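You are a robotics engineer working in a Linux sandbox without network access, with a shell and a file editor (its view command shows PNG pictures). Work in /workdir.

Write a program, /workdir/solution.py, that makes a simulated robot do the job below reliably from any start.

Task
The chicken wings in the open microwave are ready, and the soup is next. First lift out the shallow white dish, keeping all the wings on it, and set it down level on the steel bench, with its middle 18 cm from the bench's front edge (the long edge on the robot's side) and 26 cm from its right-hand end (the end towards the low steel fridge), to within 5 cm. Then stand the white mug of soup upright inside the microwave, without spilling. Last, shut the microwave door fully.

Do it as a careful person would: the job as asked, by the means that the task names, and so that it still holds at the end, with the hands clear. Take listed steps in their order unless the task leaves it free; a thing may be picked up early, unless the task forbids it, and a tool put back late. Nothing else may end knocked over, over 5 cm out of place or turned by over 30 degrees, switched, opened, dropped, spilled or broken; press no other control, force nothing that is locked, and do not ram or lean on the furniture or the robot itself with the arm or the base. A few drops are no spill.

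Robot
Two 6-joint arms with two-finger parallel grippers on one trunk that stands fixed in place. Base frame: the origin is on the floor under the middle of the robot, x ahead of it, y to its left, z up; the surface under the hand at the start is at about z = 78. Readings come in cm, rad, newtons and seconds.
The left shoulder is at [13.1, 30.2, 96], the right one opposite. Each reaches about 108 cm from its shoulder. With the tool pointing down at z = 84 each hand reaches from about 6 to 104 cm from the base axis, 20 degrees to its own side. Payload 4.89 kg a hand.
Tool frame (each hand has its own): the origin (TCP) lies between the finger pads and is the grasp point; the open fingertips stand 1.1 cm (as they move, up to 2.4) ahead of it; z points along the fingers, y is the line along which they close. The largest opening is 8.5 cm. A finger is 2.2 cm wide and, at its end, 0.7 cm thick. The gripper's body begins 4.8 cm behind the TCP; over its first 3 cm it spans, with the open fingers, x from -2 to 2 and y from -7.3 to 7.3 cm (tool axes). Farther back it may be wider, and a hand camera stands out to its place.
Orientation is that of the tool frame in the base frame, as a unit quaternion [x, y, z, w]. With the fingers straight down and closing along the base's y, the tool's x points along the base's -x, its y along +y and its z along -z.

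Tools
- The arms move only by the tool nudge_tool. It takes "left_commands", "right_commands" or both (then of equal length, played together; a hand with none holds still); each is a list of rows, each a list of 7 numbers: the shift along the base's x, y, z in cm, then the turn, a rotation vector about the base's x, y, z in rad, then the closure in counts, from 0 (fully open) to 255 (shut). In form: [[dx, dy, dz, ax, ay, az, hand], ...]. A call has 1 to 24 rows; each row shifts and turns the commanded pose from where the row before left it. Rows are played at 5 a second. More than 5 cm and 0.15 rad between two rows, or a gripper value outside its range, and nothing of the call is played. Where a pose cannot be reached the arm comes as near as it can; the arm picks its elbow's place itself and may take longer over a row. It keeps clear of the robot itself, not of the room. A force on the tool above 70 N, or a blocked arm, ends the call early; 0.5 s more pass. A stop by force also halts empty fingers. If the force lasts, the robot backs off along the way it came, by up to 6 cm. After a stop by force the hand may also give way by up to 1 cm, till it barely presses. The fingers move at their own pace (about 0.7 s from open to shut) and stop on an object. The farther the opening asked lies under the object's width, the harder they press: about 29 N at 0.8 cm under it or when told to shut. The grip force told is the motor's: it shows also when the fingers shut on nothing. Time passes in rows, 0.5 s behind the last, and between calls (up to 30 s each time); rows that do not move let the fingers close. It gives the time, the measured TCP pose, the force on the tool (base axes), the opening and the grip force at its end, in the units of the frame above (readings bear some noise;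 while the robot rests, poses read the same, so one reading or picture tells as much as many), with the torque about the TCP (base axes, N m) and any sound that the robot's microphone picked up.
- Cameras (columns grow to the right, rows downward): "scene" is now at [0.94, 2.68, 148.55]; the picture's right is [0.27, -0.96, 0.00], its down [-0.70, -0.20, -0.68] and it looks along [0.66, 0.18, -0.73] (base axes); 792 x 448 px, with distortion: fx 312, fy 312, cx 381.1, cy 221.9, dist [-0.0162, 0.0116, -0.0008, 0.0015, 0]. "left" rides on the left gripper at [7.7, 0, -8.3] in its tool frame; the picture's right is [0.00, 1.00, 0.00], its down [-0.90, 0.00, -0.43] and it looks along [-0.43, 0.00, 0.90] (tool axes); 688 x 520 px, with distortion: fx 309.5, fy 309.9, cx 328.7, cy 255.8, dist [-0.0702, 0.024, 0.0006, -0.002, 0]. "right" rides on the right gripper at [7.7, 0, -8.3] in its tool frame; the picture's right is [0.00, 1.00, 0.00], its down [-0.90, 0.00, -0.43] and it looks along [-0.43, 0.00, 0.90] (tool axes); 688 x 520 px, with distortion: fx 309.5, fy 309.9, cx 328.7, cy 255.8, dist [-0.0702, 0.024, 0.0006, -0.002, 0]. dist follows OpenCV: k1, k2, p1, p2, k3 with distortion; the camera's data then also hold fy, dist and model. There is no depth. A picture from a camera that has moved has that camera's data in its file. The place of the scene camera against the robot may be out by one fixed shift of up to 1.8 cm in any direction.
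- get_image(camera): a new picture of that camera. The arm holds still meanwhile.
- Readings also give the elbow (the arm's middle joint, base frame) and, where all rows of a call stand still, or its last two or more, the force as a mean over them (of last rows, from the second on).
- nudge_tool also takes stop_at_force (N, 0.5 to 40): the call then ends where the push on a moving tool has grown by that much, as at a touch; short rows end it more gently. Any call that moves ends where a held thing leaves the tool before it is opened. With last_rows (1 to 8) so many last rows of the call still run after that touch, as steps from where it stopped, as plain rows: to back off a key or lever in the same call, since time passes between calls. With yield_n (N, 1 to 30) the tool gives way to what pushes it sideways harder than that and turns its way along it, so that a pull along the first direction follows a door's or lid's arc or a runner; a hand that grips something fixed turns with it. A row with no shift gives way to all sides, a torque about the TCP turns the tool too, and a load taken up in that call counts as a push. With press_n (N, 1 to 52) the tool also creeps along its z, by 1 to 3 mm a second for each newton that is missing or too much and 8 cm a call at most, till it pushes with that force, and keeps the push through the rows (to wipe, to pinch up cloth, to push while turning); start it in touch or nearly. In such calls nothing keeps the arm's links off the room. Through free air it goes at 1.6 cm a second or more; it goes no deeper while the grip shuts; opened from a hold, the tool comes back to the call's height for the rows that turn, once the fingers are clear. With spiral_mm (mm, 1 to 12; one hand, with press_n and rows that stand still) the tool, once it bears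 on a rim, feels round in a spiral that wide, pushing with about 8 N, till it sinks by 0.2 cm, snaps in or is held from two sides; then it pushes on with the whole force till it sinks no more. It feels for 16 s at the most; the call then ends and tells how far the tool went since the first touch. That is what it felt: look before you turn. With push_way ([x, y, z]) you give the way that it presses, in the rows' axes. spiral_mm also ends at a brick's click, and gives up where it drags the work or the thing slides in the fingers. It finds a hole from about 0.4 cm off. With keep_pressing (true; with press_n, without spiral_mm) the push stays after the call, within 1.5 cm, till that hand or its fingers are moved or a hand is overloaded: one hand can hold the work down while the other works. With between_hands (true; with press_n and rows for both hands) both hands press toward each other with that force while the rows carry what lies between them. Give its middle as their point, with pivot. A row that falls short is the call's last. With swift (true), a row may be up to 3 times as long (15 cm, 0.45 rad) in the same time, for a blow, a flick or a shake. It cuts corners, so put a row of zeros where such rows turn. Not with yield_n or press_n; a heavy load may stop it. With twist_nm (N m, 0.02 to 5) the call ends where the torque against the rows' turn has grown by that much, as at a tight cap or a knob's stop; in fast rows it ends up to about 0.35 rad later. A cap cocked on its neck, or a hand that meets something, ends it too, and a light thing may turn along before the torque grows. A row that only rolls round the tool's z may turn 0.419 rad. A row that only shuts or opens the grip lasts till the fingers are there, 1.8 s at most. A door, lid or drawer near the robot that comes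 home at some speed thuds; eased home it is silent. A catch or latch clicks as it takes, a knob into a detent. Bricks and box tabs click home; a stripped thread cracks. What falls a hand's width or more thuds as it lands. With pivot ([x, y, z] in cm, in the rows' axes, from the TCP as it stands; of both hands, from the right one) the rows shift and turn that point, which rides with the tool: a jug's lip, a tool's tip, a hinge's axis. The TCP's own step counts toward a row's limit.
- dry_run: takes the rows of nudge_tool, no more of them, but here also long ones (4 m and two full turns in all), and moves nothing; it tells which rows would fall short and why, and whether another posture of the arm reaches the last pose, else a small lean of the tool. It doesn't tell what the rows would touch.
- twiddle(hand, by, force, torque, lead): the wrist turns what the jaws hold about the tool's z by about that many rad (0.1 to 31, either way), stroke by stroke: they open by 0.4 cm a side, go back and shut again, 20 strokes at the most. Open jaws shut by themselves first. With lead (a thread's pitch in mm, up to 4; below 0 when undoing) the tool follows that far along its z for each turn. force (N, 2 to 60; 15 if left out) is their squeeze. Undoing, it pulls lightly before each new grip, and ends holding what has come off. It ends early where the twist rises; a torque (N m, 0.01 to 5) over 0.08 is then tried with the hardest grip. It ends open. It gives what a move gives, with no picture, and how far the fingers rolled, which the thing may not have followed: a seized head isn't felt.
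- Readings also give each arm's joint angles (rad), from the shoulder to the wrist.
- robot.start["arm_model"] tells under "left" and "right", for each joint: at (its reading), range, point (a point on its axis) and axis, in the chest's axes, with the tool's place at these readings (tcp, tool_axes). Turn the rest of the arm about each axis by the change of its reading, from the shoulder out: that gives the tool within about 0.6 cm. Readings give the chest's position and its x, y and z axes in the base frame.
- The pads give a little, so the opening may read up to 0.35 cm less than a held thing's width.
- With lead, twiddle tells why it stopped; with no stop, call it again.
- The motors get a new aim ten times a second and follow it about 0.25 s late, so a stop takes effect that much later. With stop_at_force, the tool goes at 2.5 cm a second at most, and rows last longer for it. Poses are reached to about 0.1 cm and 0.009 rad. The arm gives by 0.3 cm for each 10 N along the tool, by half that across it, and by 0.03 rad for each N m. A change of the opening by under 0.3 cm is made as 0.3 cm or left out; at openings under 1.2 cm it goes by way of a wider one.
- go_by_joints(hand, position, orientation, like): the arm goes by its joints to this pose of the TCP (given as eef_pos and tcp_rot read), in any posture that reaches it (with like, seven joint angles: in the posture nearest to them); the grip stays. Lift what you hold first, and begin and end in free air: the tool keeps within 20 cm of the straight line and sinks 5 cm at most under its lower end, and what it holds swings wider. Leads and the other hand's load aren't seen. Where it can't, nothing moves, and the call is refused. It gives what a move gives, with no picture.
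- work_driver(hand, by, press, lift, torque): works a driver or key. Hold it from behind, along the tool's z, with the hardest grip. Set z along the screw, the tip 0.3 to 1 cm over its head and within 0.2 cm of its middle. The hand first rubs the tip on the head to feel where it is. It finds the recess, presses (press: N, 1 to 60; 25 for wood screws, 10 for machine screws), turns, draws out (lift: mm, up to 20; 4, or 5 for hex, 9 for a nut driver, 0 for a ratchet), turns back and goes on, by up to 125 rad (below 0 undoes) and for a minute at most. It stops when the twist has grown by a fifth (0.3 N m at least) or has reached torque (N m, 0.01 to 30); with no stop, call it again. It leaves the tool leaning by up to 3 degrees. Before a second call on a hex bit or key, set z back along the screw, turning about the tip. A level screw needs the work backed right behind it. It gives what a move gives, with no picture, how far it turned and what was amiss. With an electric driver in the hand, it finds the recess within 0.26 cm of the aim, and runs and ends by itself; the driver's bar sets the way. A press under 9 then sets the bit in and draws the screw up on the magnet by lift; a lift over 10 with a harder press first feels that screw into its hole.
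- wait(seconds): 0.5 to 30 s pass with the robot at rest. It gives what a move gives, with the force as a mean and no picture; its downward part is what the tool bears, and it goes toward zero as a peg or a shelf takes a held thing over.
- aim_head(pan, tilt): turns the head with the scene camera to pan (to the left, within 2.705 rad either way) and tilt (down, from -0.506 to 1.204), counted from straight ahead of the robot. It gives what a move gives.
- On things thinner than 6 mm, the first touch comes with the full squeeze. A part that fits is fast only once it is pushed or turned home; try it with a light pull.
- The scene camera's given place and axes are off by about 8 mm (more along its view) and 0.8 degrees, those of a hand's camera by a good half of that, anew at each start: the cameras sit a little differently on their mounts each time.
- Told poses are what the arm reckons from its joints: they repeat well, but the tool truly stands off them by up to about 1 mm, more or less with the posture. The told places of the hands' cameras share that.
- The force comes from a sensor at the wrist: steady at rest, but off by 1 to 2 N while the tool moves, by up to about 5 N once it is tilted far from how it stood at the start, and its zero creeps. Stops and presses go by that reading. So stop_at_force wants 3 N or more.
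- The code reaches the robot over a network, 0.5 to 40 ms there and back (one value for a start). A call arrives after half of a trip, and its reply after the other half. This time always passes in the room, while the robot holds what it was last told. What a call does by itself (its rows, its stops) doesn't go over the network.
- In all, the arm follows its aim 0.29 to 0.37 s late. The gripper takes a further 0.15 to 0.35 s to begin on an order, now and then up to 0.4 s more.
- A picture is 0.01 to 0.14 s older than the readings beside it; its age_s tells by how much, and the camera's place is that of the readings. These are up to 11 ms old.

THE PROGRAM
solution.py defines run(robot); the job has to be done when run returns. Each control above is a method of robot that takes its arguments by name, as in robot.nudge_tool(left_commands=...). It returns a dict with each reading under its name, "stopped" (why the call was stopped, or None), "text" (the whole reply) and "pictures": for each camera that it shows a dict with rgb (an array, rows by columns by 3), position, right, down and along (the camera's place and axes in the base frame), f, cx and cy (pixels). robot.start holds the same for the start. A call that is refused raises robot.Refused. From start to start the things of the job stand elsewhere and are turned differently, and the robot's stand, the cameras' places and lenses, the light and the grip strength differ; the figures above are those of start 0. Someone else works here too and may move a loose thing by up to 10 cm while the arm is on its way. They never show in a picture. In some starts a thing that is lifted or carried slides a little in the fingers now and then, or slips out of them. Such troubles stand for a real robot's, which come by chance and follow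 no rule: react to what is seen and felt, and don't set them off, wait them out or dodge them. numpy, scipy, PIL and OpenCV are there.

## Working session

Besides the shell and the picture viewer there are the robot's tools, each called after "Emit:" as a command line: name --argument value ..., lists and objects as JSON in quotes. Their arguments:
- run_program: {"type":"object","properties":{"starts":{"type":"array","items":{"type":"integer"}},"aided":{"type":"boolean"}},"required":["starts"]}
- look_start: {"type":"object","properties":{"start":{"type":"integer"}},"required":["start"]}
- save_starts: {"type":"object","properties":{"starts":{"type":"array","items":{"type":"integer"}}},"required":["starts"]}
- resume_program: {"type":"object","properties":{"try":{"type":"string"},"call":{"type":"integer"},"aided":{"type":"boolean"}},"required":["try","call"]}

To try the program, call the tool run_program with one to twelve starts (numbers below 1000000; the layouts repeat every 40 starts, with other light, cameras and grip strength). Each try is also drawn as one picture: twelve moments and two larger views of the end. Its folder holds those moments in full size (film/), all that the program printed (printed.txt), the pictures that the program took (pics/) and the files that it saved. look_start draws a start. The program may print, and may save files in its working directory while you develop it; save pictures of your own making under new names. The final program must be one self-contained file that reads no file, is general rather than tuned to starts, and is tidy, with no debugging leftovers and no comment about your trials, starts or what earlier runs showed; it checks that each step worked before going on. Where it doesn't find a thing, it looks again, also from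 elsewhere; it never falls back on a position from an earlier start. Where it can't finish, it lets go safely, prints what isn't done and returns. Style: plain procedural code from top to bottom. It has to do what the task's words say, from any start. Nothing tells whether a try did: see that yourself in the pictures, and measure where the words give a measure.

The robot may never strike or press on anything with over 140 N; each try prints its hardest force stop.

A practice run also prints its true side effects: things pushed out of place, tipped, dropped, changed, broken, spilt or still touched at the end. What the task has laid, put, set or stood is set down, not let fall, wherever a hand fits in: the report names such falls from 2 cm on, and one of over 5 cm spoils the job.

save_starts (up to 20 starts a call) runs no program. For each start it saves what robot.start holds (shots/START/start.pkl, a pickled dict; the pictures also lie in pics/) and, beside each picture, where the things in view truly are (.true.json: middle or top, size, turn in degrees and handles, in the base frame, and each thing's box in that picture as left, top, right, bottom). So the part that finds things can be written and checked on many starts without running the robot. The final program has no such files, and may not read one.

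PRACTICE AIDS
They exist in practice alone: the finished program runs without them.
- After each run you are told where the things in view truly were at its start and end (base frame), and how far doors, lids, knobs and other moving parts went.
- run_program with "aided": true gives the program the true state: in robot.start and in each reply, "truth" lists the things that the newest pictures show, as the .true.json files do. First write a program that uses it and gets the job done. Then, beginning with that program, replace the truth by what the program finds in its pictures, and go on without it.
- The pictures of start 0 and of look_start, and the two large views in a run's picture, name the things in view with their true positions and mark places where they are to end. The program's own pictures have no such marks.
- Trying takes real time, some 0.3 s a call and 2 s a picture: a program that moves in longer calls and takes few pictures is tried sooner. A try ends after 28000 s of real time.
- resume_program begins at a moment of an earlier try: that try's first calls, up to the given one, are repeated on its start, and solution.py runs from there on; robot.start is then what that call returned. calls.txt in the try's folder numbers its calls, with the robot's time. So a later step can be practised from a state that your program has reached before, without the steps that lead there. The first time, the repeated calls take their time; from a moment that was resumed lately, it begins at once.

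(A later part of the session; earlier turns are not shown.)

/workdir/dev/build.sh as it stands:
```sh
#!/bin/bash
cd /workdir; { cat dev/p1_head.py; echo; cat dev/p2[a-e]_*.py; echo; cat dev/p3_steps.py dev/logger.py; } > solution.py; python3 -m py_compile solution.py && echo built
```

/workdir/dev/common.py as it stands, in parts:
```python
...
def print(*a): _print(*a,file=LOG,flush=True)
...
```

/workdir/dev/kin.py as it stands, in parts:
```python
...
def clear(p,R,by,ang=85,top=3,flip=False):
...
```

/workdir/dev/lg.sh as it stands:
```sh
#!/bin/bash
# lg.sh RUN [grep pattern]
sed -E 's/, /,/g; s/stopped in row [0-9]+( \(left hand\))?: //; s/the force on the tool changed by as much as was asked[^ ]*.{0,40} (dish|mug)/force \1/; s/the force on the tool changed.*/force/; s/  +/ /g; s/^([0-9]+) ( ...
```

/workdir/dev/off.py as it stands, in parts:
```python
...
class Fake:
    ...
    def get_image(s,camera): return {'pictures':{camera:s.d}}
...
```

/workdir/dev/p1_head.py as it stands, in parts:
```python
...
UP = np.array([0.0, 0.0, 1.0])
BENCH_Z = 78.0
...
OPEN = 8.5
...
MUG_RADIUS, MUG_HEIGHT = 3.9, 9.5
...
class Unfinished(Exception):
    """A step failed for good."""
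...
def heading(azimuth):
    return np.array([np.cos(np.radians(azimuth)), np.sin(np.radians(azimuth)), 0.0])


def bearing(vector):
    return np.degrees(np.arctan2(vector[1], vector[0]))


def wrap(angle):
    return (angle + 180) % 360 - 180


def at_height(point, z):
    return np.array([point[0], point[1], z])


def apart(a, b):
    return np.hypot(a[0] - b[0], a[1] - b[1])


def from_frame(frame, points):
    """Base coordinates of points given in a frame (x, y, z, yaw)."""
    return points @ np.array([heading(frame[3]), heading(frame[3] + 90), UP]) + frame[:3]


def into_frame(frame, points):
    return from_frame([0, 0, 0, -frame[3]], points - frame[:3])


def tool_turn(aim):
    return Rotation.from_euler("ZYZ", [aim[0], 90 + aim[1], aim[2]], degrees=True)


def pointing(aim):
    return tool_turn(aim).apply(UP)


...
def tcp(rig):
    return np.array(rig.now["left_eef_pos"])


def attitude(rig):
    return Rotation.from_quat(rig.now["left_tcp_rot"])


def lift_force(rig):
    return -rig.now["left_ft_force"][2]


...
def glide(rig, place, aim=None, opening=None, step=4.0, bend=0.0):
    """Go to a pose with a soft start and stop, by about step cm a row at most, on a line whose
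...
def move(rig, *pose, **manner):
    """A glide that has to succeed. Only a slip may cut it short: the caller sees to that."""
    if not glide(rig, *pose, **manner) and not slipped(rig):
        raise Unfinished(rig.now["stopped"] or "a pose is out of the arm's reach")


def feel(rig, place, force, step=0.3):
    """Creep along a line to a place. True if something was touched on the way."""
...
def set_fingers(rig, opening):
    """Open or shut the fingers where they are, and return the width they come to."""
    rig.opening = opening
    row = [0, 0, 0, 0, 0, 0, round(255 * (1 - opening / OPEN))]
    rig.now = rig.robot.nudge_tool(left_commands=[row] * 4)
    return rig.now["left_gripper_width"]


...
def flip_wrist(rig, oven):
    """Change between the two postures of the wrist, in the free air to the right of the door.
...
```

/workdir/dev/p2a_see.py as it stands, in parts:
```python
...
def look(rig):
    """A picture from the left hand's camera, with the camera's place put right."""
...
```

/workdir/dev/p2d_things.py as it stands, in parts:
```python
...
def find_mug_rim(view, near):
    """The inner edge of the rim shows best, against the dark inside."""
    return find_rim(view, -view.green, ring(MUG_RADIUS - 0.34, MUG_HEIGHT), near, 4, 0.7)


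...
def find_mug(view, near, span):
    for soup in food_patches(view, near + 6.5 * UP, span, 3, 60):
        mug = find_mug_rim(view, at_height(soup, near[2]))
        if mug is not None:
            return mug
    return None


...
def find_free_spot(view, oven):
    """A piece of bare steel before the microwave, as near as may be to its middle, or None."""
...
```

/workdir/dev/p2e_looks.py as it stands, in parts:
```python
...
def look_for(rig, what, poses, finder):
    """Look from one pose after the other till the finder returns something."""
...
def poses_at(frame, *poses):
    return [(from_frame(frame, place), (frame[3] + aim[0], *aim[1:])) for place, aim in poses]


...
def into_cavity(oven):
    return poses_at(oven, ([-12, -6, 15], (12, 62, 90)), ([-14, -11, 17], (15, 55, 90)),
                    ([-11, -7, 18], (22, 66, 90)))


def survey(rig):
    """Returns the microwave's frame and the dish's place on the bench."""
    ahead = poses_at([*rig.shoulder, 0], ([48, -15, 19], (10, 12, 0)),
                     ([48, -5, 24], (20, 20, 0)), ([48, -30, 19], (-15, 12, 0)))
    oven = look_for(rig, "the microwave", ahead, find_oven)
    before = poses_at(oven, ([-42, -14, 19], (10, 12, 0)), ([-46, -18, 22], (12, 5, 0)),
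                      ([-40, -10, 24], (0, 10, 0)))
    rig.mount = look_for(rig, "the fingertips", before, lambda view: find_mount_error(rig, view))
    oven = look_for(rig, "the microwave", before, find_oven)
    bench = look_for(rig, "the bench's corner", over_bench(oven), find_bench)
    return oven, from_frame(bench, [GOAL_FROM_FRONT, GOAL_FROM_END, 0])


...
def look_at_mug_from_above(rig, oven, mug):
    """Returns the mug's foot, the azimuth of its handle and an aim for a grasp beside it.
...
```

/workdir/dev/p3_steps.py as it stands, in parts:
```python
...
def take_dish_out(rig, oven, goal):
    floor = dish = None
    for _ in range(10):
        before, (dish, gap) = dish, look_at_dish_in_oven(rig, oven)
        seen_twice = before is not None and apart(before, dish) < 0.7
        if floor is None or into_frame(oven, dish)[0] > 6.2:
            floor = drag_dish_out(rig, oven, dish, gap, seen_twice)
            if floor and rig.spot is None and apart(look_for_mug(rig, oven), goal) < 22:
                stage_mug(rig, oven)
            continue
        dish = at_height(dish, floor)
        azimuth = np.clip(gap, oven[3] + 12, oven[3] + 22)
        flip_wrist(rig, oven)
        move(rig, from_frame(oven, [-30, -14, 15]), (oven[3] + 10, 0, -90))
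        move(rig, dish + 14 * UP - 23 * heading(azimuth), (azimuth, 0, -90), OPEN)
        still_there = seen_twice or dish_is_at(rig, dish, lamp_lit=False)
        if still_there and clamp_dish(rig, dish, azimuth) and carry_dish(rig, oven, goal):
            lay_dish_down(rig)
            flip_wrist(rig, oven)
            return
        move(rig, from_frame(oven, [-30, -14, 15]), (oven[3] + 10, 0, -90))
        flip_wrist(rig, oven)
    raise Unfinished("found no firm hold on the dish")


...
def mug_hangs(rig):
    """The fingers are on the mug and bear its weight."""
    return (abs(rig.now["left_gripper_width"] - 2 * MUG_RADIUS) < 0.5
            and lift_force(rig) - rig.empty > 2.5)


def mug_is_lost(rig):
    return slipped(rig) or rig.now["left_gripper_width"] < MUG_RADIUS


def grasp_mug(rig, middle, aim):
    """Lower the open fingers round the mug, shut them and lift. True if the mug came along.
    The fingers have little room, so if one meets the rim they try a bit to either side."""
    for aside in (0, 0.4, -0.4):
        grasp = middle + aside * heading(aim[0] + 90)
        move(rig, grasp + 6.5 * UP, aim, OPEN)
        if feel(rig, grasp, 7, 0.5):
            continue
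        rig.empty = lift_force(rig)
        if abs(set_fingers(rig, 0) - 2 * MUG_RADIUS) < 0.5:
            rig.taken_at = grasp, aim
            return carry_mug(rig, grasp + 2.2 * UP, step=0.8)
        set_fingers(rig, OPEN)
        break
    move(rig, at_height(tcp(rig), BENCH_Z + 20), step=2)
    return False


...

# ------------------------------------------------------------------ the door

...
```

```bash
cd /workdir; cp dev/p3_steps.py dev/p3_steps_v3.py; python3 - <<'EOF'
import re
f='dev/p3_steps.py'; s=open(f).read()
a=s.index('def grasp_mug'); b=s.index('# ------------------------------------------------------------------ the door')
new='''def draw_back(rig):
    """Take the open fingers off the mug along the tool's axis, and rise clear of it."""
    move(rig, tcp(rig) - 6.5 * pointing(rig.aim), step=1.5)
    move(rig, at_height(tcp(rig), BENCH_Z + 20))


def grasp_mug(rig, middle, aim):
    """Bring the open fingers round the mug, shut them and lift. True if the mug came along.
    The fingers have little room, so if one meets the mug they try a bit to either side."""
    for aside in (0, 0.4, -0.4):
        grasp = middle + aside * heading(aim[0] + 90)
        move(rig, grasp - 6.5 * pointing(aim), aim, OPEN)
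        if feel(rig, grasp, 7, 0.5):
            continue
        rig.empty = lift_force(rig)
        if abs(set_fingers(rig, 0) - 2 * MUG_RADIUS) < 0.5:
            rig.taken_at = grasp, aim
            return carry_mug(rig, grasp + 2.2 * UP, step=0.8)
        set_fingers(rig, OPEN)
        break
    draw_back(rig)
    return False


def carry_mug(rig, place, aim=None, step=2.2):
    """Carry the mug low over the bench. If it has slipped down, leave it there: False."""
    if glide(rig, place, aim, step=step) and mug_hangs(rig):
        return True
    stand_mug(rig, BENCH_Z + 5)
    draw_back(rig)
    return False


def stand_mug(rig, lowest):
    """Lower the mug till it stands, with the TCP no lower than given, and let go."""
    if not mug_is_lost(rig) and not feel(rig, at_height(tcp(rig), lowest), 7):
        raise Unfinished("felt nothing under the mug")
    set_fingers(rig, OPEN)
    rig.taken_at = None


def stage_mug(rig, oven, mug=None):
    """Take the mug from above and stand it before the microwave, its handle to the left."""
    if rig.spot is None:
        poses = poses_at(oven, ([-38, -12, 16], (0, 80, 0)), ([-44, -18, 20], (10, 75, 0)))
        rig.spot = look_for(rig, "a free spot before the microwave", poses,
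                            lambda view: find_free_spot(view, oven))
    for _ in range(8):
        mug, handle, aim = look_at_mug_from_above(rig, oven, mug)
        if not grasp_mug(rig, mug + 6.5 * UP, aim):
            continue
        turned = (oven[3] + 94 - wrap(handle - aim[0]), 90, 0)
        start, end = into_frame(oven, np.array([tcp(rig), at_height(rig.spot, tcp(rig)[2])]))
        corner = np.array([max(start[0], -58), end[1], end[2]])
        legs = np.linspace(corner, end, 2 + int(abs(end[0] - corner[0]) / 12))
        if all(carry_mug(rig, from_frame(oven, leg), turned) for leg in legs):
            stand_mug(rig, BENCH_Z + 5)
            draw_back(rig)
            return
        mug = tcp(rig)
    raise Unfinished("found no firm hold on the mug")


def lift_mug_in(rig, oven, inside):
    """Take the waiting mug from the side with one finger through its handle, raise it and stand
    it in the cavity. False if it has stayed on the bench."""
    aim = (oven[3] + 4, 3, -180)
    move(rig, rig.spot + 15 * UP - 7 * heading(aim[0]), (aim[0], 45, -180), OPEN)
    mug = find_mug(look(rig), rig.spot, 10)
    if mug is None or apart(mug, rig.spot) > 2:
        return False
    if not grasp_mug(rig, at_height(mug, BENCH_Z + 5.6) + 0.5 * heading(aim[0]), aim):
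        return False
    aim = (oven[3] + 8, 3, -180)
    move(rig, at_height(tcp(rig), inside[2] + 8.2), aim, step=2.2)
    if mug_is_lost(rig):
        rig.taken_at = None
        return False
    move(rig, inside + 7.8 * UP, step=2.6)
    stand_mug(rig, inside[2] + 4.6)
    move(rig, tcp(rig) - 16 * pointing(aim) - 0.3 * UP, step=1.6)
    move(rig, *before_oven(oven))
    return True


def put_mug_in(rig, oven):
    inside = from_frame(oven, [8.8, -6, 0])
    for attempt in range(8):
        if attempt or rig.spot is None:
            stage_mug(rig, oven)
        flip_wrist(rig, oven)
        stands_inside = lift_mug_in(rig, oven, inside)
        flip_wrist(rig, oven)
        if stands_inside:
            look_for(rig, "the mug upright in the microwave", into_cavity(oven),
                     lambda view: find_mug_rim(view, inside))
            return
    raise Unfinished("found no firm hold on the mug")


'''
s=s[:a]+new+s[b:]
s=s.replace("move(rig, from_frame(oven, [-30, -14, 15]), (oven[3] + 10, 0, -90))","move(rig, *before_oven(oven))")
open(f,'w').write(s)
f='dev/p2e_looks.py'; s=open(f).read()
s=s.replace('''def survey(rig):''','''def before_oven(oven):
    """Where the flipped wrist passes on its way to and from the cavity."""
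    return from_frame(oven, [-30, -14, 15]), (oven[3] + 10, 0, -90)


def survey(rig):''')
open(f,'w').write(s)
EOF
grep -n "def survey\|def before_oven" dev/p*.py; dev/build.sh; sed -n 44,62p runs/041_start248/calls.txt | tr '\n' ';'
```

```text
dev/p2e_looks.py:30:def before_oven(oven):
dev/p2e_looks.py:35:def survey(rig):
built
44 110.9 s nudge_tool;45 115.6 s nudge_tool;46 120.3 s nudge_tool;47 122.1 s go_by_joints;48 127.6 s nudge_tool;49 127.6 s get_image;50 130.5 s nudge_tool;51 130.6 s get_image;52 133.3 s nudge_tool;53 133.3 s get_image;54 137.8 s nudge_tool;55 137.8 s get_image;56 139.9 s nudge_tool;57 140.0 s get_image;58 141.4 s nudge_tool;59 144.7 s nudge_tool;60 146.8 s nudge_tool;61 148.5 s nudge_tool;62 154.0 s nudge_tool;
```

Emit:
run_program --starts '[248,223,245]' --aided true

```text
start 248: the program ran to its end; ended at 281 s after 103 calls; force stops 0; side effects: none; picture: runs/044_start248/film.png
truly, at the start (base frame, cm): wing dish middle [111.2, 31.4, 96.7], turned -90.0 degrees; prep bench top [59.5, 43.0, 78.0], turned -90.0 degrees; mug middle [38.7, 28.6, 82.7], turned -108.0 degrees; microwave top [118.9, 33.8, 95.3], turned -90.0 degrees; microwave door middle [75.4, 52.3, 108.2], turned to 85.0 degrees (shut 0.0, open 105.0); dial middle [64.0, -15.0, 82.8], turned to 0.0 degrees (shut 0.0, open 355.0); kitchen timer middle [64.0, -15.0, 79.7], turned -110.0 degrees
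truly, at the end (base frame, cm): wing dish middle [43.3, 4.5, 79.4], turned -88.0 degrees; prep bench top [59.5, 43.0, 78.0], turned -90.0 degrees; mug middle [106.6, 29.5, 100.1], turned 105.0 degrees; microwave top [118.9, 33.8, 95.3], turned -90.0 degrees; microwave door middle [96.9, 32.4, 108.2], turned to 0.0 degrees (shut 0.0, open 105.0); defrost key middle [96.0, 7.8, 114.8], slid to -0.0 (shut 0.0, open 0.2); half power key middle [96.0, 7.8, 112.8], slid to -0.0 (shut 0.0, open 0.2); number one key middle [96.0, 5.5, 114.1], slid to -0.0 (shut 0.0, open 0.2); medium power key middle [96.0, 7.8, 110.7], slid to -0.0 (shut 0.0, open 0.2); number two key middle [96.0, 3.3, 114.1], slid to -0.0 (shut 0.0, open 0.2); full power key middle [96.0, 7.8, 108.7], slid to -0.0 (shut 0.0, open 0.2); number three key middle [96.0, 5.5, 110.6], slid to -0.0 (shut 0.0, open 0.2); number four key middle [96.0, 3.3, 110.6], slid to -0.0 (shut 0.0, open 0.2); time key middle [96.0, 7.8, 105.9], slid to -0.0 (shut 0.0, open 0.2); number five key middle [96.0, 5.5, 107.1], slid to -0.0 (shut 0.0, open 0.2); number six key middle [96.0, 3.3, 107.1], slid to -0.0 (shut 0.0, open 0.2)
truly, parts that move: microwave door turns from 0 (shut) to 105 (open) degrees: 85 at the start, -0 to 85 on the way, 0 at the end; dial turns from 0 (shut) to 355 (open) degrees: 0 at the start, 0 to 0 on the way, 0 at the end; defrost key slides from 0 (shut) to 2 (open) mm: -0 at the start, -0 to -0 on the way, -0 at the end; half power key slides from 0 (shut) to 2 (open) mm: -0 at the start, -0 to -0 on the way, -0 at the end; medium power key slides from 0 (shut) to 2 (open) mm: -0 at the start, -0 to -0 on the way, -0 at the end; full power key slides from 0 (shut) to 2 (open) mm: -0 at the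 start, -0 to -0 on the way, -0 at the end; number one key slides from 0 (shut) to 2 (open) mm: -0 at the start, -0 to -0 on the way, -0 at the end; time key slides from 0 (shut) to 2 (open) mm: -0 at the start, -0 to -0 on the way, -0 at the end
Done: the dish is on the bench, the mug is in the microwave, the door is shut.

start 223: the program ran to its end; ended at 280 s after 104 calls; force stops 0; side effects: none; picture: runs/044_start223/film.png
truly, at the start (base frame, cm): wing dish middle [111.3, 31.4, 96.7], turned -90.0 degrees; prep bench top [59.5, 43.0, 78.0], turned -90.0 degrees; mug middle [31.1, 31.3, 82.7], turned 180.0 degrees; microwave door middle [75.4, 52.3, 108.2], turned to 85.0 degrees (shut 0.0, open 105.0)
truly, at the end (base frame, cm): wing dish middle [42.0, 4.8, 79.4], turned -88.0 degrees; prep bench top [59.5, 43.0, 78.0], turned -90.0 degrees; mug middle [106.8, 30.1, 100.1], turned 99.0 degrees; microwave door middle [96.9, 32.3, 108.2], turned to 0.0 degrees (shut 0.0, open 105.0); defrost key middle [96.0, 7.8, 114.8], slid to -0.0 (shut 0.0, open 0.2); half power key middle [96.0, 7.8, 112.8], slid to -0.0 (shut 0.0, open 0.2); number one key middle [96.0, 5.5, 114.1], slid to -0.0 (shut 0.0, open 0.2); medium power key middle [96.0, 7.8, 110.7], slid to -0.0 (shut 0.0, open 0.2); full power key middle [96.0, 7.8, 108.7], slid to -0.0 (shut 0.0, open 0.2); number two key middle [96.0, 3.3, 114.1], slid to -0.0 (shut 0.0, open 0.2); number three key middle [96.0, 5.5, 110.6], slid to -0.0 (shut 0.0, open 0.2); number four key middle [96.0, 3.3, 110.6], slid to -0.0 (shut 0.0, open 0.2); time key middle [96.0, 7.8, 105.9], slid to -0.0 (shut 0.0, open 0.2); number five key middle [96.0, 5.5, 107.1], slid to -0.0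 (shut 0.0, open 0.2); number six key middle [96.0, 3.3, 107.1], slid to -0.0 (shut 0.0, open 0.2); stop key middle [96.0, 7.8, 103.1], slid to -0.0 (shut 0.0, open 0.2)
truly, parts that move: microwave door turns from 0 (shut) to 105 (open) degrees: 85 at the start, -0 to 85 on the way, 0 at the end; half power key slides from 0 (shut) to 2 (open) mm: -0 at the start, -0 to -0 on the way, -0 at the end; defrost key slides from 0 (shut) to 2 (open) mm: -0 at the start, -0 to -0 on the way, -0 at the end; medium power key slides from 0 (shut) to 2 (open) mm: -0 at the start, -0 to -0 on the way, -0 at the end; full power key slides from 0 (shut) to 2 (open) mm: -0 at the start, -0 to -0 on the way, -0 at the end; number one key slides from 0 (shut) to 2 (open) mm: -0 at the start, -0 to -0 on the way, -0 at the end; time key slides from 0 (shut) to 2 (open) mm: -0 at the start, -0 to -0 on the way, -0 at the end; number three key slides from 0 (shut) to 2 (open) mm: -0 at the start, -0 to -0 on the way, -0 at the end
Done: the dish is on the bench, the mug is in the microwave, the door is shut.

start 245: the program ran to its end; ended at 303 s after 117 calls; force stops 0; side effects: none; picture: runs/044_start245/film.png
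truly, at the start (base frame, cm): wing dish middle [111.3, 31.4, 96.7], turned -90.0 degrees; prep bench top [59.5, 43.0, 78.0], turned -90.0 degrees; mug middle [30.8, 24.5, 82.7], turned 27.0 degrees; microwave door middle [75.4, 52.3, 108.2], turned to 85.0 degrees (shut 0.0, open 105.0); dial middle [64.0, -15.0, 82.8], turned to 0.0 degrees (shut 0.0, open 355.0); kitchen timer middle [64.0, -15.0, 79.7], turned -110.0 degrees
truly, at the end (base frame, cm): wing dish middle [43.0, 4.8, 79.4], turned -87.0 degrees; prep bench top [59.5, 43.0, 78.0], turned -90.0 degrees; mug middle [106.8, 29.7, 100.1], turned 98.0 degrees; microwave top [118.9, 33.8, 95.3], turned -90.0 degrees; microwave door middle [96.9, 32.3, 108.2], turned to 0.0 degrees (shut 0.0, open 105.0); defrost key middle [96.0, 7.8, 114.8], slid to -0.0 (shut 0.0, open 0.2); half power key middle [96.0, 7.8, 112.8], slid to -0.0 (shut 0.0, open 0.2); number one key middle [96.0, 5.5, 114.1], slid to -0.0 (shut 0.0, open 0.2); medium power key middle [96.0, 7.8, 110.7], slid to -0.0 (shut 0.0, open 0.2); full power key middle [96.0, 7.8, 108.7], slid to -0.0 (shut 0.0, open 0.2); number two key middle [96.0, 3.3, 114.1], slid to -0.0 (shut 0.0, open 0.2); number three key middle [96.0, 5.5, 110.6], slid to -0.0 (shut 0.0, open 0.2); number four key middle [96.0, 3.3, 110.6], slid to -0.0 (shut 0.0, open 0.2); time key middle [96.0, 7.8, 105.9], slid to -0.0 (shut 0.0, open 0.2); number five key middle [96.0, 5.5, 107.1], slid to -0.0 (shut 0.0, open 0.2); number six key middle [96.0, 3.3, 107.1], slid to -0.0 (shut 0.0, open 0.2)
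truly, parts that move: microwave door turns from 0 (shut) to 105 (open) degrees: 85 at the start, -0 to 85 on the way, 0 at the end; dial turns from 0 (shut) to 355 (open) degrees: 0 at the start, 0 to 0 on the way, 0 at the end; defrost key slides from 0 (shut) to 2 (open) mm: -0 at the start, -0 to -0 on the way, -0 at the end; half power key slides from 0 (shut) to 2 (open) mm: -0 at the start, -0 to -0 on the way, -0 at the end; medium power key slides from 0 (shut) to 2 (open) mm: -0 at the start, -0 to -0 on the way, -0 at the end; full power key slides from 0 (shut) to 2 (open) mm: -0 at the start, -0 to -0 on the way, -0 at the end; number one key slides from 0 (shut) to 2 (open) mm: -0 at the start, -0 to -0 on the way, -0 at the end; time key slides from 0 (shut) to 2 (open) mm: -0 at the start, -0 to -0 on the way, -0 at the end
Done: the dish is on the bench, the mug is in the microwave, the door is shut.
```

```bash
cd /workdir; cat > dev/mg.sh <<'EOF'
#!/bin/bash
# mg.sh RUN : the log from the side grasp on, mug only
dev/lg.sh $1 | awk '/lift_mug_in/{f=1} f' | awk '/shut_door/{exit} 1' | sed -E 's/dish\[[^ ]*//; s/ wt.*//; s/ +/ /g' | grep -v PIC | cut -c1-170
EOF
chmod +x dev/mg.sh; for s in 248 223; do dev/mg.sh 044_start$s; echo; done; dev/lg.sh 044_start245 'mug' | grep -E 'grasp|carry_mug|stand_mug|lift_mug' | sed -E 's/dish\[[^ ]*//; s/ wt.*//; s/ +/ /g' | grep -v PIC | cut -c1-150
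```

```text
74 lift_mug_in 187.9 p [49.08,2.16,116.09] F [0.6,2.1,0.7] w 8.51 gf 0.1 mug[71.8,25.6,82.7]95/0
75 lift_mug_in 192.5 p [56.98,12.91,104.47] F [2.1,1.0,-0.6] w 8.51 gf 0.0 mug[71.8,25.6,82.7]95/0
76 lift_mug_in 197.2 p [65.06,23.6,93.03] F [1.8,0.3,-0.1] w 8.51 gf 0.0 mug[71.8,25.6,82.7]95/0
 SEE find_mug_rim [71.75,23.91,77.94] err [-0.22,0.2,-0.06] q [0.98]
78 grasp_mug 199.9 p [65.73,23.49,83.95] F [3.3,0.3,0.8] w 8.51 gf 0.1 mug[71.8,25.6,82.7]95/0
79 feel:grasp_mug 203.4 p [72.29,23.96,83.55] F [3.1,-0.1,0.7] w 8.51 gf 0.1 mug[71.8,25.6,82.7]95/0
80 set_fingers:grasp_mug 205.3 p [72.3,23.95,83.55] F [2.9,-0.4,0.7] w 7.84 gf 34.8 mug[71.8,25.7,82.7]95/0
81 carry_mug/grasp_mug 207.0 p [72.26,23.97,85.76] F [3.6,0.3,-4.2] w 7.84 gf 34.7 mug[71.8,25.7,85.0]95/0
82 lift_mug_in 210.2 p [72.23,23.97,103.59] F [3.5,0.1,-4.4] w 7.84 gf 34.9 mug[71.6,25.7,102.8]99/1
83 lift_mug_in 215.1 p [107.55,27.63,103.15] F [3.6,0.2,-4.2] w 7.8 gf 33.8 mug[106.8,29.3,102.1]102/1
84 feel:stand_mug 217.7 p [107.55,27.65,101.12] F [4.3,0.0,-1.9] w 7.8 gf 35.0 STOP force mug[106.8,29.3,100.1]102/0
85 set_fingers:stand_mug 219.6 p [107.55,27.64,101.11] F [4.2,0.0,1.2] w 8.51 gf 0.1 mug[106.6,29.5,100.1]105/0
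86 lift_mug_in 223.3 p [91.67,25.49,101.69] F [3.9,0.2,1.0] w 8.51 gf 0.1 mug[106.6,29.5,100.1]105/0
87 lift_mug_in 227.6 p [68.62,19.98,110.37] F [3.7,0.1,0.8] w 8.51 gf 0.1 mug[106.6,29.5,100.1]105/0
88 flip_wrist 232.2 p [54.84,5.68,118.95] F [2.4,1.9,0.4] w 8.51 gf 0.0 mug[106.6,29.5,100.1]105/0
89 flip_wrist 236.9 p [41.05,-8.47,127.6] F [0.0,2.7,2.8] w 8.51 gf 0.0 mug[106.6,29.5,100.1]105/0
90 flip_wrist/put_mug_in 238.8 p [41.08,-8.47,107.14] F [-0.8,1.7,1.0] w 8.51 gf 0.1 mug[106.6,29.5,100.1]105/0
91 look_for/put_mug_in 243.6 p [63.85,9.69,108.77] F [1.3,1.5,-0.8] w 8.51 gf 0.1 mug[106.6,29.5,100.1]105/0
92 look_for/put_mug_in 248.5 p [86.74,27.76,110.36] F [1.3,-0.2,-0.2] w 8.51 gf 0.0 mug[106.6,29.5,100.1]105/0
 SEE find_mug_rim [107.13,27.6,94.95] err [0.04,-0.07,-0.45] q [0.84]

75 lift_mug_in 188.2 p [48.17,1.97,115.83] F [-0.8,2.4,1.0] w 8.5 gf 0.1 mug[69.7,25.6,82.7]96/0
76 lift_mug_in 192.8 p [55.57,12.68,104.43] F [0.2,-1.7,-0.1] w 8.5 gf 0.1 mug[69.7,25.6,82.7]96/0
77 lift_mug_in 197.4 p [62.76,23.38,92.94] F [-0.3,-2.8,0.0] w 8.5 gf 0.1 mug[69.7,25.6,82.7]96/0
 SEE find_mug_rim [69.67,23.7,78.08] err [-0.22,-0.01,0.08] q [0.99]
79 grasp_mug 200.0 p [63.68,23.25,83.99] F [0.0,-3.4,2.9] w 8.5 gf 0.1 mug[69.7,25.6,82.7]96/0
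80 feel:grasp_mug 203.4 p [70.1,23.67,83.54] F [-0.7,-3.2,2.4] w 8.5 gf 0.0 mug[69.7,25.6,82.7]96/0
81 set_fingers:grasp_mug 205.4 p [70.09,23.68,83.55] F [-0.3,-3.1,2.5] w 7.84 gf 22.9 mug[69.7,25.5,82.7]95/0
82 carry_mug/grasp_mug 207.1 p [70.25,23.74,85.72] F [-0.2,-4.3,-2.5] w 7.84 gf 23.0 mug[69.9,25.6,84.9]95/0
83 lift_mug_in 210.1 p [70.22,23.66,103.19] F [0.0,-3.6,-2.0] w 7.84 gf 22.3 mug[69.8,25.5,102.4]99/0
84 lift_mug_in 215.1 p [107.27,28.28,102.71] F [-0.8,-3.5,-1.7] w 7.84 gf 22.1 mug[106.8,30.1,101.9]99/0
85 feel:stand_mug 217.5 p [107.31,28.26,100.91] F [-0.2,-4.4,0.5] w 7.84 gf 22.9 STOP force mug[106.8,30.1,100.1]99/0
86 set_fingers:stand_mug 219.3 p [107.31,28.26,100.9] F [-0.2,-3.4,2.7] w 8.5 gf 0.1 mug[106.8,30.1,100.1]99/0
87 lift_mug_in 222.9 p [91.43,25.94,101.48] F [-0.2,-3.9,3.2] w 8.5 gf 0.0 mug[106.8,30.1,100.1]99/0
88 lift_mug_in 227.2 p [68.49,19.95,109.96] F [0.4,-3.5,2.6] w 8.5 gf 0.0 mug[106.8,30.1,100.1]99/0
89 flip_wrist 232.0 p [54.71,5.67,118.59] F [0.3,-0.2,1.0] w 8.5 gf 0.1 mug[106.8,30.1,100.1]99/0
90 flip_wrist 236.8 p [40.92,-8.75,127.21] F [-0.2,5.6,2.9] w 8.5 gf 0.0 mug[106.8,30.1,100.1]99/0
91 flip_wrist/put_mug_in 238.6 p [40.87,-8.75,106.73] F [0.4,3.8,-0.4] w 8.5 gf 0.0 mug[106.8,30.1,100.1]99/0
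92 look_for/put_mug_in 243.4 p [63.64,9.67,108.29] F [0.5,-0.4,-1.7] w 8.5 gf 0.1 mug[106.8,30.1,100.1]99/0
93 look_for/put_mug_in 248.2 p [86.41,28.04,110.04] F [-0.9,-1.6,-0.5] w 8.5 gf 0.0 mug[106.8,30.1,100.1]99/0
 SEE find_mug_rim [106.91,28.62,95.26] err [-0.19,0.39,-0.14] q [0.94]

59 grasp_mug 143.7 p [29.17,23.7,91.04] F [0.2,0.2,0.6] w 8.52 gf 0.1 mug[30.8,24.5,82.7]27/0
60 feel:grasp_mug 147.1 p [29.25,23.68,84.59] F [-0.4,0.2,0.7] w 8.52 gf 0.0 mug[30.8,24.5,82.7]27/0
61 set_fingers:grasp_mug 148.9 p [29.26,23.68,84.59] F [0.1,0.1,0.7] w 7.68 gf 33.9 mug[30.8,24.5,82.7]28/0
62 carry_mug/grasp_mug 150.6 p [29.2,23.68,86.86] F [0.9,0.6,-1.1] w 7.76 gf 34.9 mug[30.7,24.4,82.8]28/0
63 feel:stand_mug 151.6 p [29.18,23.67,86.86] F [-0.2,0.4,-3.4] w 7.76 gf 34.7 STOP force mug[30.6,24.4,82.8]28/0
64 set_fingers:stand_mug 153.4 p [29.18,23.67,86.86] F [0.0,0.5,-0.1] w 8.52 gf 0.0 mug[30.6,24.4,82.7]28/0
73 grasp_mug 171.1 p [29.03,23.58,91.06] F [0.2,0.6,0.2] w 8.52 gf 0.1 mug[30.6,24.4,82.7]28/0
74 feel:grasp_mug 174.5 p [28.99,23.57,84.42] F [0.2,0.1,0.2] w 8.52 gf 0.1 mug[30.6,24.4,82.7]28/0
75 set_fingers:grasp_mug 176.5 p [29.0,23.57,84.43] F [0.2,0.1,0.1] w 7.72 gf 34.4 mug[30.6,24.4,82.7]28/0
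76 carry_mug/grasp_mug 178.1 p [29.02,23.58,86.73] F [0.1,0.8,-5.2] w 7.68 gf 33.6 mug[30.6,24.4,85.0]28/0
77 carry_mug/stage_mug 181.3 p [40.68,24.05,86.75] F [-0.2,0.8,-5.0] w 7.68 gf 33.6 mug[40.6,25.9,85.0]94/0
78 carry_mug/stage_mug 183.5 p [51.03,24.08,86.71] F [-0.2,-0.2,-5.4] w 7.68 gf 32.9 mug[50.9,25.9,85.0]94/0
79 carry_mug/stage_mug 185.7 p [61.54,24.02,86.67] F [-0.8,-0.3,-4.6] w 7.68 gf 33.3 mug[61.4,25.8,84.7]94/1
80 carry_mug/stage_mug 187.9 p [71.91,24.01,86.79] F [-0.4,0.2,-4.7] w 7.68 gf 33.9 mug[71.8,25.8,84.8]94/1
81 feel:stand_mug 190.4 p [71.95,23.95,84.81] F [0.3,0.5,-2.5] w 7.68 gf 33.0 STOP force mug[71.8,25.8,82.8]94/1
82 set_fingers:stand_mug 192.2 p [71.95,23.95,84.81] F [-0.2,0.6,0.3] w 8.52 gf 0.1 mug[71.9,25.7,82.7]94/0
88 lift_mug_in 211.4 p [49.04,2.18,116.0] F [-2.7,2.3,-0.5] w 8.52 gf 0.0 mug[71.9,25.7,82.7]94/0
89 lift_mug_in 216.1 p [56.98,12.76,104.48] F [-0.8,2.6,0.3] w 8.52 gf 0.0 mug[71.9,25.7,82.7]94/0
90 lift_mug_in 220.7 p [64.98,23.56,93.01] F [0.6,1.8,0.7] w 8.52 gf 0.0 mug[71.9,25.7,82.7]94/0
92 grasp_mug 223.3 p [65.88,23.53,83.95] F [0.2,4.2,1.2] w 8.52 gf 0.1 mug[71.9,25.7,82.7]94/0
93 feel:grasp_mug 226.7 p [72.35,23.95,83.51] F [-0.6,4.4,2.0] w 8.52 gf 0.0 mug[71.9,25.7,82.7]94/0
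94 set_fingers:grasp_mug 228.5 p [72.35,23.95,83.51] F [-0.8,4.6,2.2] w 7.84 gf 34.7 mug[71.9,25.7,82.7]94/0
95 carry_mug/grasp_mug 230.1 p [72.37,24.0,85.86] F [-0.5,4.4,-4.0] w 7.84 gf 34.2 mug[71.9,25.8,85.1]94/0
96 lift_mug_in 233.3 p [72.38,24.01,103.56] F [0.5,4.0,-3.6] w 7.84 gf 34.6 mug[71.8,25.7,102.8]98/1
97 lift_mug_in 238.2 p [107.39,27.95,103.09] F [0.1,4.3,-4.1] w 7.84 gf 34.7 mug[106.8,29.7,102.3]99/1
98 feel:stand_mug 240.9 p [107.4,27.96,100.86] F [-0.1,4.5,-0.9] w 7.84 gf 35.2 STOP force mug[106.8,29.7,100.1]98/0
99 set_fingers:stand_mug 242.7 p [107.4,27.96,100.85] F [0.1,4.0,1.6] w 8.52 gf 0.0 mug[106.8,29.7,100.1]98/0
100 lift_mug_in 246.3 p [91.49,25.74,101.47] F [-0.1,4.3,1.2] w 8.52 gf 0.1 mug[106.8,29.7,100.1]98/0
101 lift_mug_in 250.5 p [68.7,20.04,110.2] F [-0.2,4.3,1.8] w 8.52 gf 0.1 mug[106.8,29.7,100.1]98/0
```

```bash
cd /workdir; cat > /tmp/b.py <<'EOF'
def run(robot):
    rig=SimpleNamespace(robot=robot,shoulder=np.array([5.9,42,96]),now=robot.start,aim=(4,3,-180),opening=0,mount=np.zeros(3),taken_at=None,empty=0,spot=None,clicked=False)
    def say(t):
        m=[x for x in robot.get_image(camera='left')['truth'] if x['name']=='mug'][0]
        print(t,rig.now['left_eef_pos'],rig.now['left_ft_force'],rig.now['left_gripper_width'],rig.now['left_finger_force'],m['centre'],m['yaw'],m['tilt'],m['foot_top_z'])
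    say('held')
    for w in (7.5,7.85,8.15):
        set_fingers(rig,w); say(w)
    glide(rig,tcp(rig)+2*UP-4*heading(4),step=2.6); say('moved')
    glide(rig,tcp(rig)-2*UP+4*heading(4),step=2.6); say('moved')
    set_fingers(rig,0); say('shut')
    stand_mug(rig,BENCH_Z+4.6); say('stood')
    move(rig, tcp(rig) - 3 * heading(4) - 0.4 * UP, step=0.8); say('out')
EOF
{ cat dev/p1_head.py; echo; cat dev/p2[a-e]_*.py; echo; cat dev/p3_steps.py /tmp/b.py; } > solution.py
```

```text
(no output)
```

Emit:
resume_program --try "044_start248" --call 81 --aided true

```text
start 248: the program ran to its end; ended at 222 s after 18 calls; force stops 0; side effects: mug is still touched; picture: runs/045_start248/film.png
truly, at the start (base frame, cm): wing dish middle [111.2, 31.4, 96.7], turned -90.0 degrees; prep bench top [59.5, 43.0, 78.0], turned -90.0 degrees; mug middle [38.7, 28.6, 82.7], turned -108.0 degrees; microwave top [118.9, 33.8, 95.3], turned -90.0 degrees; microwave door middle [75.4, 52.3, 108.2], turned to 85.0 degrees (shut 0.0, open 105.0); dial middle [64.0, -15.0, 82.8], turned to 0.0 degrees (shut 0.0, open 355.0); kitchen timer middle [64.0, -15.0, 79.7], turned -110.0 degrees
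truly, at the end (base frame, cm): wing dish middle [43.3, 4.5, 79.4], turned -88.0 degrees; mug middle [69.4, 25.8, 83.4], turned 120.0 degrees; microwave top [118.9, 33.8, 95.3], turned -90.0 degrees; microwave door middle [75.4, 52.3, 108.2], turned to 85.0 degrees (shut 0.0, open 105.0); side plate middle [80.5, 11.0, 79.0], turned -90.0 degrees; microfibre cloth middle [59.5, 39.5, 78.3], its own corners [[51.4, 46.6, 78.1], [51.3, 46.0, 78.3], [51.8, 46.1, 78.4], [52.1, 46.4, 78.6]], 27% lying open; chicken drumette middle [50.1, 7.4, 80.1], turned 115.0 degrees; chicken wing flat middle [46.8, 5.8, 80.2], turned -68.0 degrees; air filter flap middle [98.6, 27.1, 89.6], turned to 0.0 degrees (shut 0.0, open 60.0); chicken drumette middle [43.3, 4.7, 80.3], turned 117.0 degrees; double portion key middle [96.0, 7.8, 97.2], slid to -0.0 (shut 0.0, open 0.2); utensil drawer middle [42.5, 14.0, 66.7], slid to 0.0 (shut 0.0, open 36.0); chicken drumette middle [39.3, 9.4, 80.1], turned 36.0 degrees; start key middle [96.0, 7.8, 99.8], slid to -0.0 (shut 0.0, open 0.2); ten more seconds key middle [96.0, 4.4, 97.2], slid to -0.0 (shut 0.0, open 0.2); number nine key middle [96.0, 5.5, 100.0], slid to -0.0 (shut 0.0, open 0.2)
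truly, parts that move: microwave door turns from 0 (shut) to 105 (open) degrees: 85 at the start, 85 to 85 on the way, 85 at the end; dial turns from 0 (shut) to 355 (open) degrees: 0 at the start, 0 to 0 on the way, 0 at the end; defrost key slides from 0 (shut) to 2 (open) mm: -0 at the start, -0 to -0 on the way, -0 at the end; half power key slides from 0 (shut) to 2 (open) mm: -0 at the start, -0 to -0 on the way, -0 at the end; medium power key slides from 0 (shut) to 2 (open) mm: -0 at the start, -0 to -0 on the way, -0 at the end; full power key slides from 0 (shut) to 2 (open) mm: -0 at the start, -0 to -0 on the way, -0 at the end; number one key slides from 0 (shut) to 2 (open) mm: -0 at the start, -0 to -0 on the way, -0 at the end; time key slides from 0 (shut) to 2 (open) mm: -0 at the start, -0 to -0 on the way, -0 at the end
held [72.24, 23.96, 85.76] [3.6, 0.3, -4.2] 7.84 35.0 [71.8, 25.7, 85.0] 95.0 0 [80.2, 89.7]
7.5 [72.24, 23.96, 85.77] [3.9, 0.5, -4.3] 7.84 21.4 [71.8, 25.7, 85.0] 95.0 0 [80.2, 89.8]
7.85 [72.2, 23.94, 85.82] [3.7, 0.2, 0.3] 8.51 33.5 [71.4, 26.1, 84.1] 96.0 13 [78.1, 90.0]
8.15 [72.21, 23.94, 85.77] [3.8, 0.2, 0.7] 8.51 21.7 [71.4, 26.2, 84.0] 96.0 13 [78.1, 89.9]
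moved [68.25, 23.65, 87.86] [4.1, 0.0, -3.9] 8.51 21.4 [67.4, 25.8, 86.1] 97.0 13 [80.2, 92.0]
moved [72.17, 23.94, 85.86] [3.8, 0.1, -3.8] 8.51 21.4 [71.4, 26.1, 84.1] 96.0 13 [78.1, 90.0]
shut [72.2, 23.94, 85.87] [3.4, 0.3, -3.8] 8.51 34.5 [71.4, 26.1, 84.1] 96.0 13 [78.2, 90.0]
stood [72.2, 23.99, 85.49] [3.7, 0.6, 0.0] 8.51 0.1 [71.4, 26.1, 83.7] 96.0 12 [77.8, 89.6]
out [69.24, 23.69, 85.09] [3.6, 1.1, -0.1] 8.51 0.3 [69.4, 25.8, 83.4] 120.0 8 [77.8, 89.0]
```

```bash
cd /workdir; for s in 248 223 245; do dev/lg.sh 044_start$s 'clamp_dish ' | grep -v PIC | cut -c1-70 | sed -n 3p; done; cat > /tmp/b.py <<'EOF'
def run(robot):
    rig=SimpleNamespace(robot=robot,shoulder=np.array([5.9,42,96]),now=robot.start,aim=(4,3,-180),opening=0,mount=np.zeros(3),taken_at=None,empty=0,spot=None,clicked=False)
    def say(t):
        m=[x for x in robot.get_image(camera='left')['truth'] if x['name']=='mug'][0]
        print(t,rig.now['left_eef_pos'],rig.now['left_ft_force'],rig.now['left_gripper_width'],rig.now['left_finger_force'],m['centre'],m['yaw'],m['tilt'],rig.now['stopped'] and 'stop',rig.now.get('heard'))
        return np.array(m['centre'])-1.9*heading(m['yaw']),m['yaw']
    for shift in (0.0,0.9):
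        set_fingers(rig,7.85); set_fingers(rig,0); glide(rig,tcp(rig)+UP); say('aslant')
        stand_mug(rig,BENCH_Z+4.6); say('stood')
        feel(rig,at_height(tcp(rig),BENCH_Z+5.1)+shift*heading(94),7); say('sunk')
        move(rig, tcp(rig) - 6.5 * pointing(rig.aim), step=1.5); m,yaw=say('out')
        if shift==0:
            print(grasp_mug(rig,at_height(m,BENCH_Z+5.3)+0.5*heading(4),(4,3,-180))); say('again')
EOF
{ cat dev/p1_head.py; echo; cat dev/p2[a-e]_*.py; echo; cat dev/p3_steps.py /tmp/b.py; } > solution.py
```

```text
33 clamp_dish 78.8 p [94.71,29.22,96.61] F [3.9,-0.4,0.9] w 4.39 gf 0.
33 clamp_dish 77.4 p [94.49,29.87,96.66] F [0.1,-3.0,3.8] w 4.41 gf 0.
33 clamp_dish 77.5 p [94.73,29.71,96.56] F [-0.2,3.9,2.2] w 4.36 gf 0.
```

Emit:
resume_program --try "044_start248" --call 81 --aided true

```text
start 248: the program ran to its end; ended at 242 s after 27 calls; force stops 0; side effects: none; picture: runs/046_start248/film.png
truly, at the start (base frame, cm): wing dish middle [111.2, 31.4, 96.7], turned -90.0 degrees; prep bench top [59.5, 43.0, 78.0], turned -90.0 degrees; mug middle [38.7, 28.6, 82.7], turned -108.0 degrees; microwave top [118.9, 33.8, 95.3], turned -90.0 degrees; microwave door middle [75.4, 52.3, 108.2], turned to 85.0 degrees (shut 0.0, open 105.0); dial middle [64.0, -15.0, 82.8], turned to 0.0 degrees (shut 0.0, open 355.0); kitchen timer middle [64.0, -15.0, 79.7], turned -110.0 degrees
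truly, at the end (base frame, cm): wing dish middle [43.3, 4.5, 79.4], turned -88.0 degrees; mug middle [71.3, 26.1, 82.7], turned 97.0 degrees; microwave top [118.9, 33.8, 95.3], turned -90.0 degrees; microwave door middle [75.4, 52.3, 108.2], turned to 85.0 degrees (shut 0.0, open 105.0); microfibre cloth middle [59.5, 39.5, 78.3], its own corners [[51.4, 46.6, 78.1], [51.3, 46.0, 78.3], [51.8, 46.1, 78.4], [52.1, 46.4, 78.6]], 27% lying open; side plate middle [80.5, 11.0, 79.0], turned -90.0 degrees; chicken drumette middle [50.1, 7.4, 80.1], turned 115.0 degrees; chicken wing flat middle [46.8, 5.8, 80.2], turned -68.0 degrees; chicken drumette middle [43.3, 4.7, 80.3], turned 117.0 degrees; utensil drawer middle [42.5, 14.0, 66.7], slid to 0.0 (shut 0.0, open 36.0); chicken drumette middle [39.3, 9.4, 80.1], turned 36.0 degrees; chicken wing flat middle [44.6, -1.8, 80.1], turned -164.0 degrees; chicken wing flat middle [40.1, 2.8, 80.0], turned -64.0 degrees; air filter flap middle [98.6, 27.1, 89.6], turned to 0.0 degrees (shut 0.0, open 60.0); chicken drumette middle [37.1, 1.5, 80.2], turned 110.0 degrees; double portion key middle [96.0, 7.8, 97.2], slid to -0.0 (shut 0.0, open 0.2)
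truly, parts that move: microwave door turns from 0 (shut) to 105 (open) degrees: 85 at the start, 85 to 85 on the way, 85 at the end; dial turns from 0 (shut) to 355 (open) degrees: 0 at the start, 0 to 0 on the way, 0 at the end; air filter flap turns from 0 (shut) to 60 (open) degrees: 0 at the start, 0 to 0 on the way, 0 at the end; double portion key slides from 0 (shut) to 2 (open) mm: -0 at the start, -0 to -0 on the way, -0 at the end; start key slides from 0 (shut) to 2 (open) mm: -0 at the start, -0 to -0 on the way, -0 at the end; ten more seconds key slides from 0 (shut) to 2 (open) mm: -0 at the start, -0 to -0 on the way, -0 at the end; number nine key slides from 0 (shut) to 2 (open) mm: -0 at the start, -0 to -0 on the way, -0 at the end; stop key slides from 0 (shut) to 2 (open) mm: -0 at the start, -0 to -0 on the way, -0 at the end
aslant [72.23, 23.98, 86.81] [3.5, 0.1, -4.6] 8.56 33.2 [71.3, 26.2, 85.0] 96.0 13 None None
stood [72.23, 23.94, 85.45] [3.6, 0.7, -1.0] 8.51 0.1 [71.4, 26.1, 83.7] 96.0 12 None None
sunk [72.26, 23.93, 83.13] [3.8, 0.4, 0.7] 8.51 0.1 [71.4, 25.6, 82.7] 95.0 0 None None
out [65.69, 23.5, 83.45] [4.0, 0.3, 0.4] 8.51 0.1 [71.4, 25.6, 82.7] 95.0 0 None None
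True
again [72.05, 23.76, 85.47] [3.6, 0.1, -4.2] 7.8 34.3 [71.6, 25.5, 84.9] 95.0 0 None None
aslant [72.05, 23.75, 86.47] [3.4, 0.2, -4.1] 8.51 32.5 [71.3, 25.9, 84.7] 95.0 12 None None
stood [72.11, 23.76, 85.41] [3.8, 1.4, 0.5] 8.51 0.1 [71.3, 25.9, 83.7] 94.0 12 None None
sunk [71.94, 24.65, 83.12] [3.9, -0.1, 0.7] 8.51 0.1 [71.3, 26.1, 82.7] 97.0 0 None None
out [65.47, 24.16, 83.41] [4.2, 0.4, 0.9] 8.51 0.2 [71.3, 26.1, 82.7] 97.0 0 None None
```

```bash
cd /workdir; python3 - <<'EOF'
f='dev/p3_steps.py'; s=open(f).read()
a=s.index('def stand_mug'); b=s.index('def stage_mug')
s=s[:a]+'''def stand_mug(rig, floor):
    """Lower the mug till it stands on a surface of that height, and let go. A mug that has slid
    down in a level hand hangs aslant by its handle, so that hand sinks on till it stands free."""
    if not mug_is_lost(rig) and not feel(rig, at_height(tcp(rig), floor + 4.6), 7):
        raise Unfinished("felt nothing under the mug")
    set_fingers(rig, OPEN)
    rig.taken_at = None
    if rig.aim[1] < 45:
        feel(rig, at_height(tcp(rig), floor + 5.1), 7)


'''+s[b:]
s=s.replace("stand_mug(rig, BENCH_Z + 5)","stand_mug(rig, BENCH_Z)")
s=s.replace("BENCH_Z + 5.6) + 0.5","BENCH_Z + 5.3) + 0.5").replace("inside[2] + 8.2","inside[2] + 8.6").replace("inside + 7.8 * UP","inside + 8.3 * UP")
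s=s.replace("stand_mug(rig, inside[2] + 4.6)","stand_mug(rig, inside[2])").replace("16 * pointing(aim) - 0.3 * UP","16 * pointing(aim)")
s=s.replace("        dish = at_height(dish, floor)\n","        dish[2] = oven[2] = floor\n")
open(f,'w').write(s)
EOF
cat > /tmp/d.py <<'EOF'
def run(robot):
    rig=SimpleNamespace(robot=robot,shoulder=np.array([5.9,42,96]),now=robot.start,aim=None,opening=2.25,mount=np.zeros(3),taken_at=None,empty=0,spot=None,clicked=False)
    rig.aim=(bearing(attitude(rig).apply(UP)),0,-90)
    def say(t):
        m=[x for x in robot.get_image(camera='scene')['truth'] if x['name']=='wing dish']
        m=m and m[0]
        print(t,rig.now['time'],rig.now['left_eef_pos'],rig.now['left_ft_force'],rig.now['left_gripper_width'],rig.now['left_finger_force'],m and (m['centre'],m['tilt'],round(float(np.linalg.norm(m['centre']-tcp(rig))),2)),rig.now['stopped'])
    goal=np.array([42.5,5,78]); azimuth = bearing(goal - rig.shoulder) + 35.5
    over_goal = at_height(goal, tcp(rig)[2]) - 8.8 * heading(azimuth)
    VARIANT
    say('end')
EOF
cat > dev/dv.sh <<'EOF'
#!/bin/bash
cd /workdir; { cat dev/p1_head.py; echo; cat dev/p2[a-e]_*.py; echo; cat dev/p3_steps.py; python3 -c "import sys; print(open('/tmp/d.py').read().replace('VARIANT',sys.argv[1]))" "$1"; } > solution.py
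EOF
chmod +x dev/dv.sh; dev/dv.sh 'glide(rig, over_goal, (azimuth, 4, -90), 0, step=4.3, bend=3.5 * heading(110))'
cd dev; python3 - <<'EOF'
import sys; sys.path.insert(0,'/workdir')
import numpy as np, kin, solution as S
for by in (43,53,63):
    goal=np.array([42.5,by-38,78]); az=S.bearing(goal-[6,42,96])+35.5
    for pitch in (4,0,-5):
        print(by,pitch,kin.clear(S.at_height(goal,99.6)-8.8*S.heading(az),S.tool_turn((az,pitch,-90)),by,flip=True))
EOF
```

```text
43 4 (array([ 1.  ,  0.03,  2.3 ,  0.66, -2.4 , -1.49]), [(10.7, 'upper', 'table'), (15.1, 'link', 'bench'), (16.9, 'w3', 'table')])
43 0 (array([ 1.01,  0.05,  2.35,  0.83, -2.4 , -1.57]), [(10.7, 'upper', 'table'), (14.6, 'link', 'bench'), (15.6, 'w2', 'table')])
43 -5 (array([ 1.  ,  0.08,  2.4 ,  1.04, -2.4 , -1.67]), [(10.7, 'upper', 'table'), (13.3, 'w3', 'table'), (13.5, 'w2', 'table')])
53 4 (array([ 0.91, -0.1 ,  2.43,  0.65, -2.46, -1.48]), [(10.7, 'upper', 'table'), (12.6, 'w3', 'upper'), (13.8, 'w2', 'upper')])
53 0 (array([ 0.91, -0.08,  2.48,  0.82, -2.47, -1.57]), [(10.7, 'upper', 'table'), (12.4, 'w3', 'upper'), (13.6, 'w2', 'upper')])
53 -5 (array([ 0.91, -0.05,  2.54,  1.05, -2.46, -1.68]), [(10.7, 'upper', 'table'), (12.2, 'w3', 'upper'), (12.4, 'w2', 'upper')])
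63 4 (array([ 0.78, -0.2 ,  2.51,  0.62, -2.53, -1.47]), [(9.1, 'w3', 'upper'), (10.1, 'w2', 'upper'), (10.7, 'upper', 'table')])
63 0 (array([ 0.79, -0.19,  2.56,  0.8 , -2.54, -1.57]), [(8.7, 'w3', 'upper'), (9.8, 'w2', 'upper'), (10.7, 'upper', 'table')])
63 -5 (array([ 0.78, -0.16,  2.63,  1.05, -2.53, -1.7 ]), [(8.4, 'w3', 'upper'), (9.5, 'w1', 'upper'), (9.5, 'w2', 'upper')])
```

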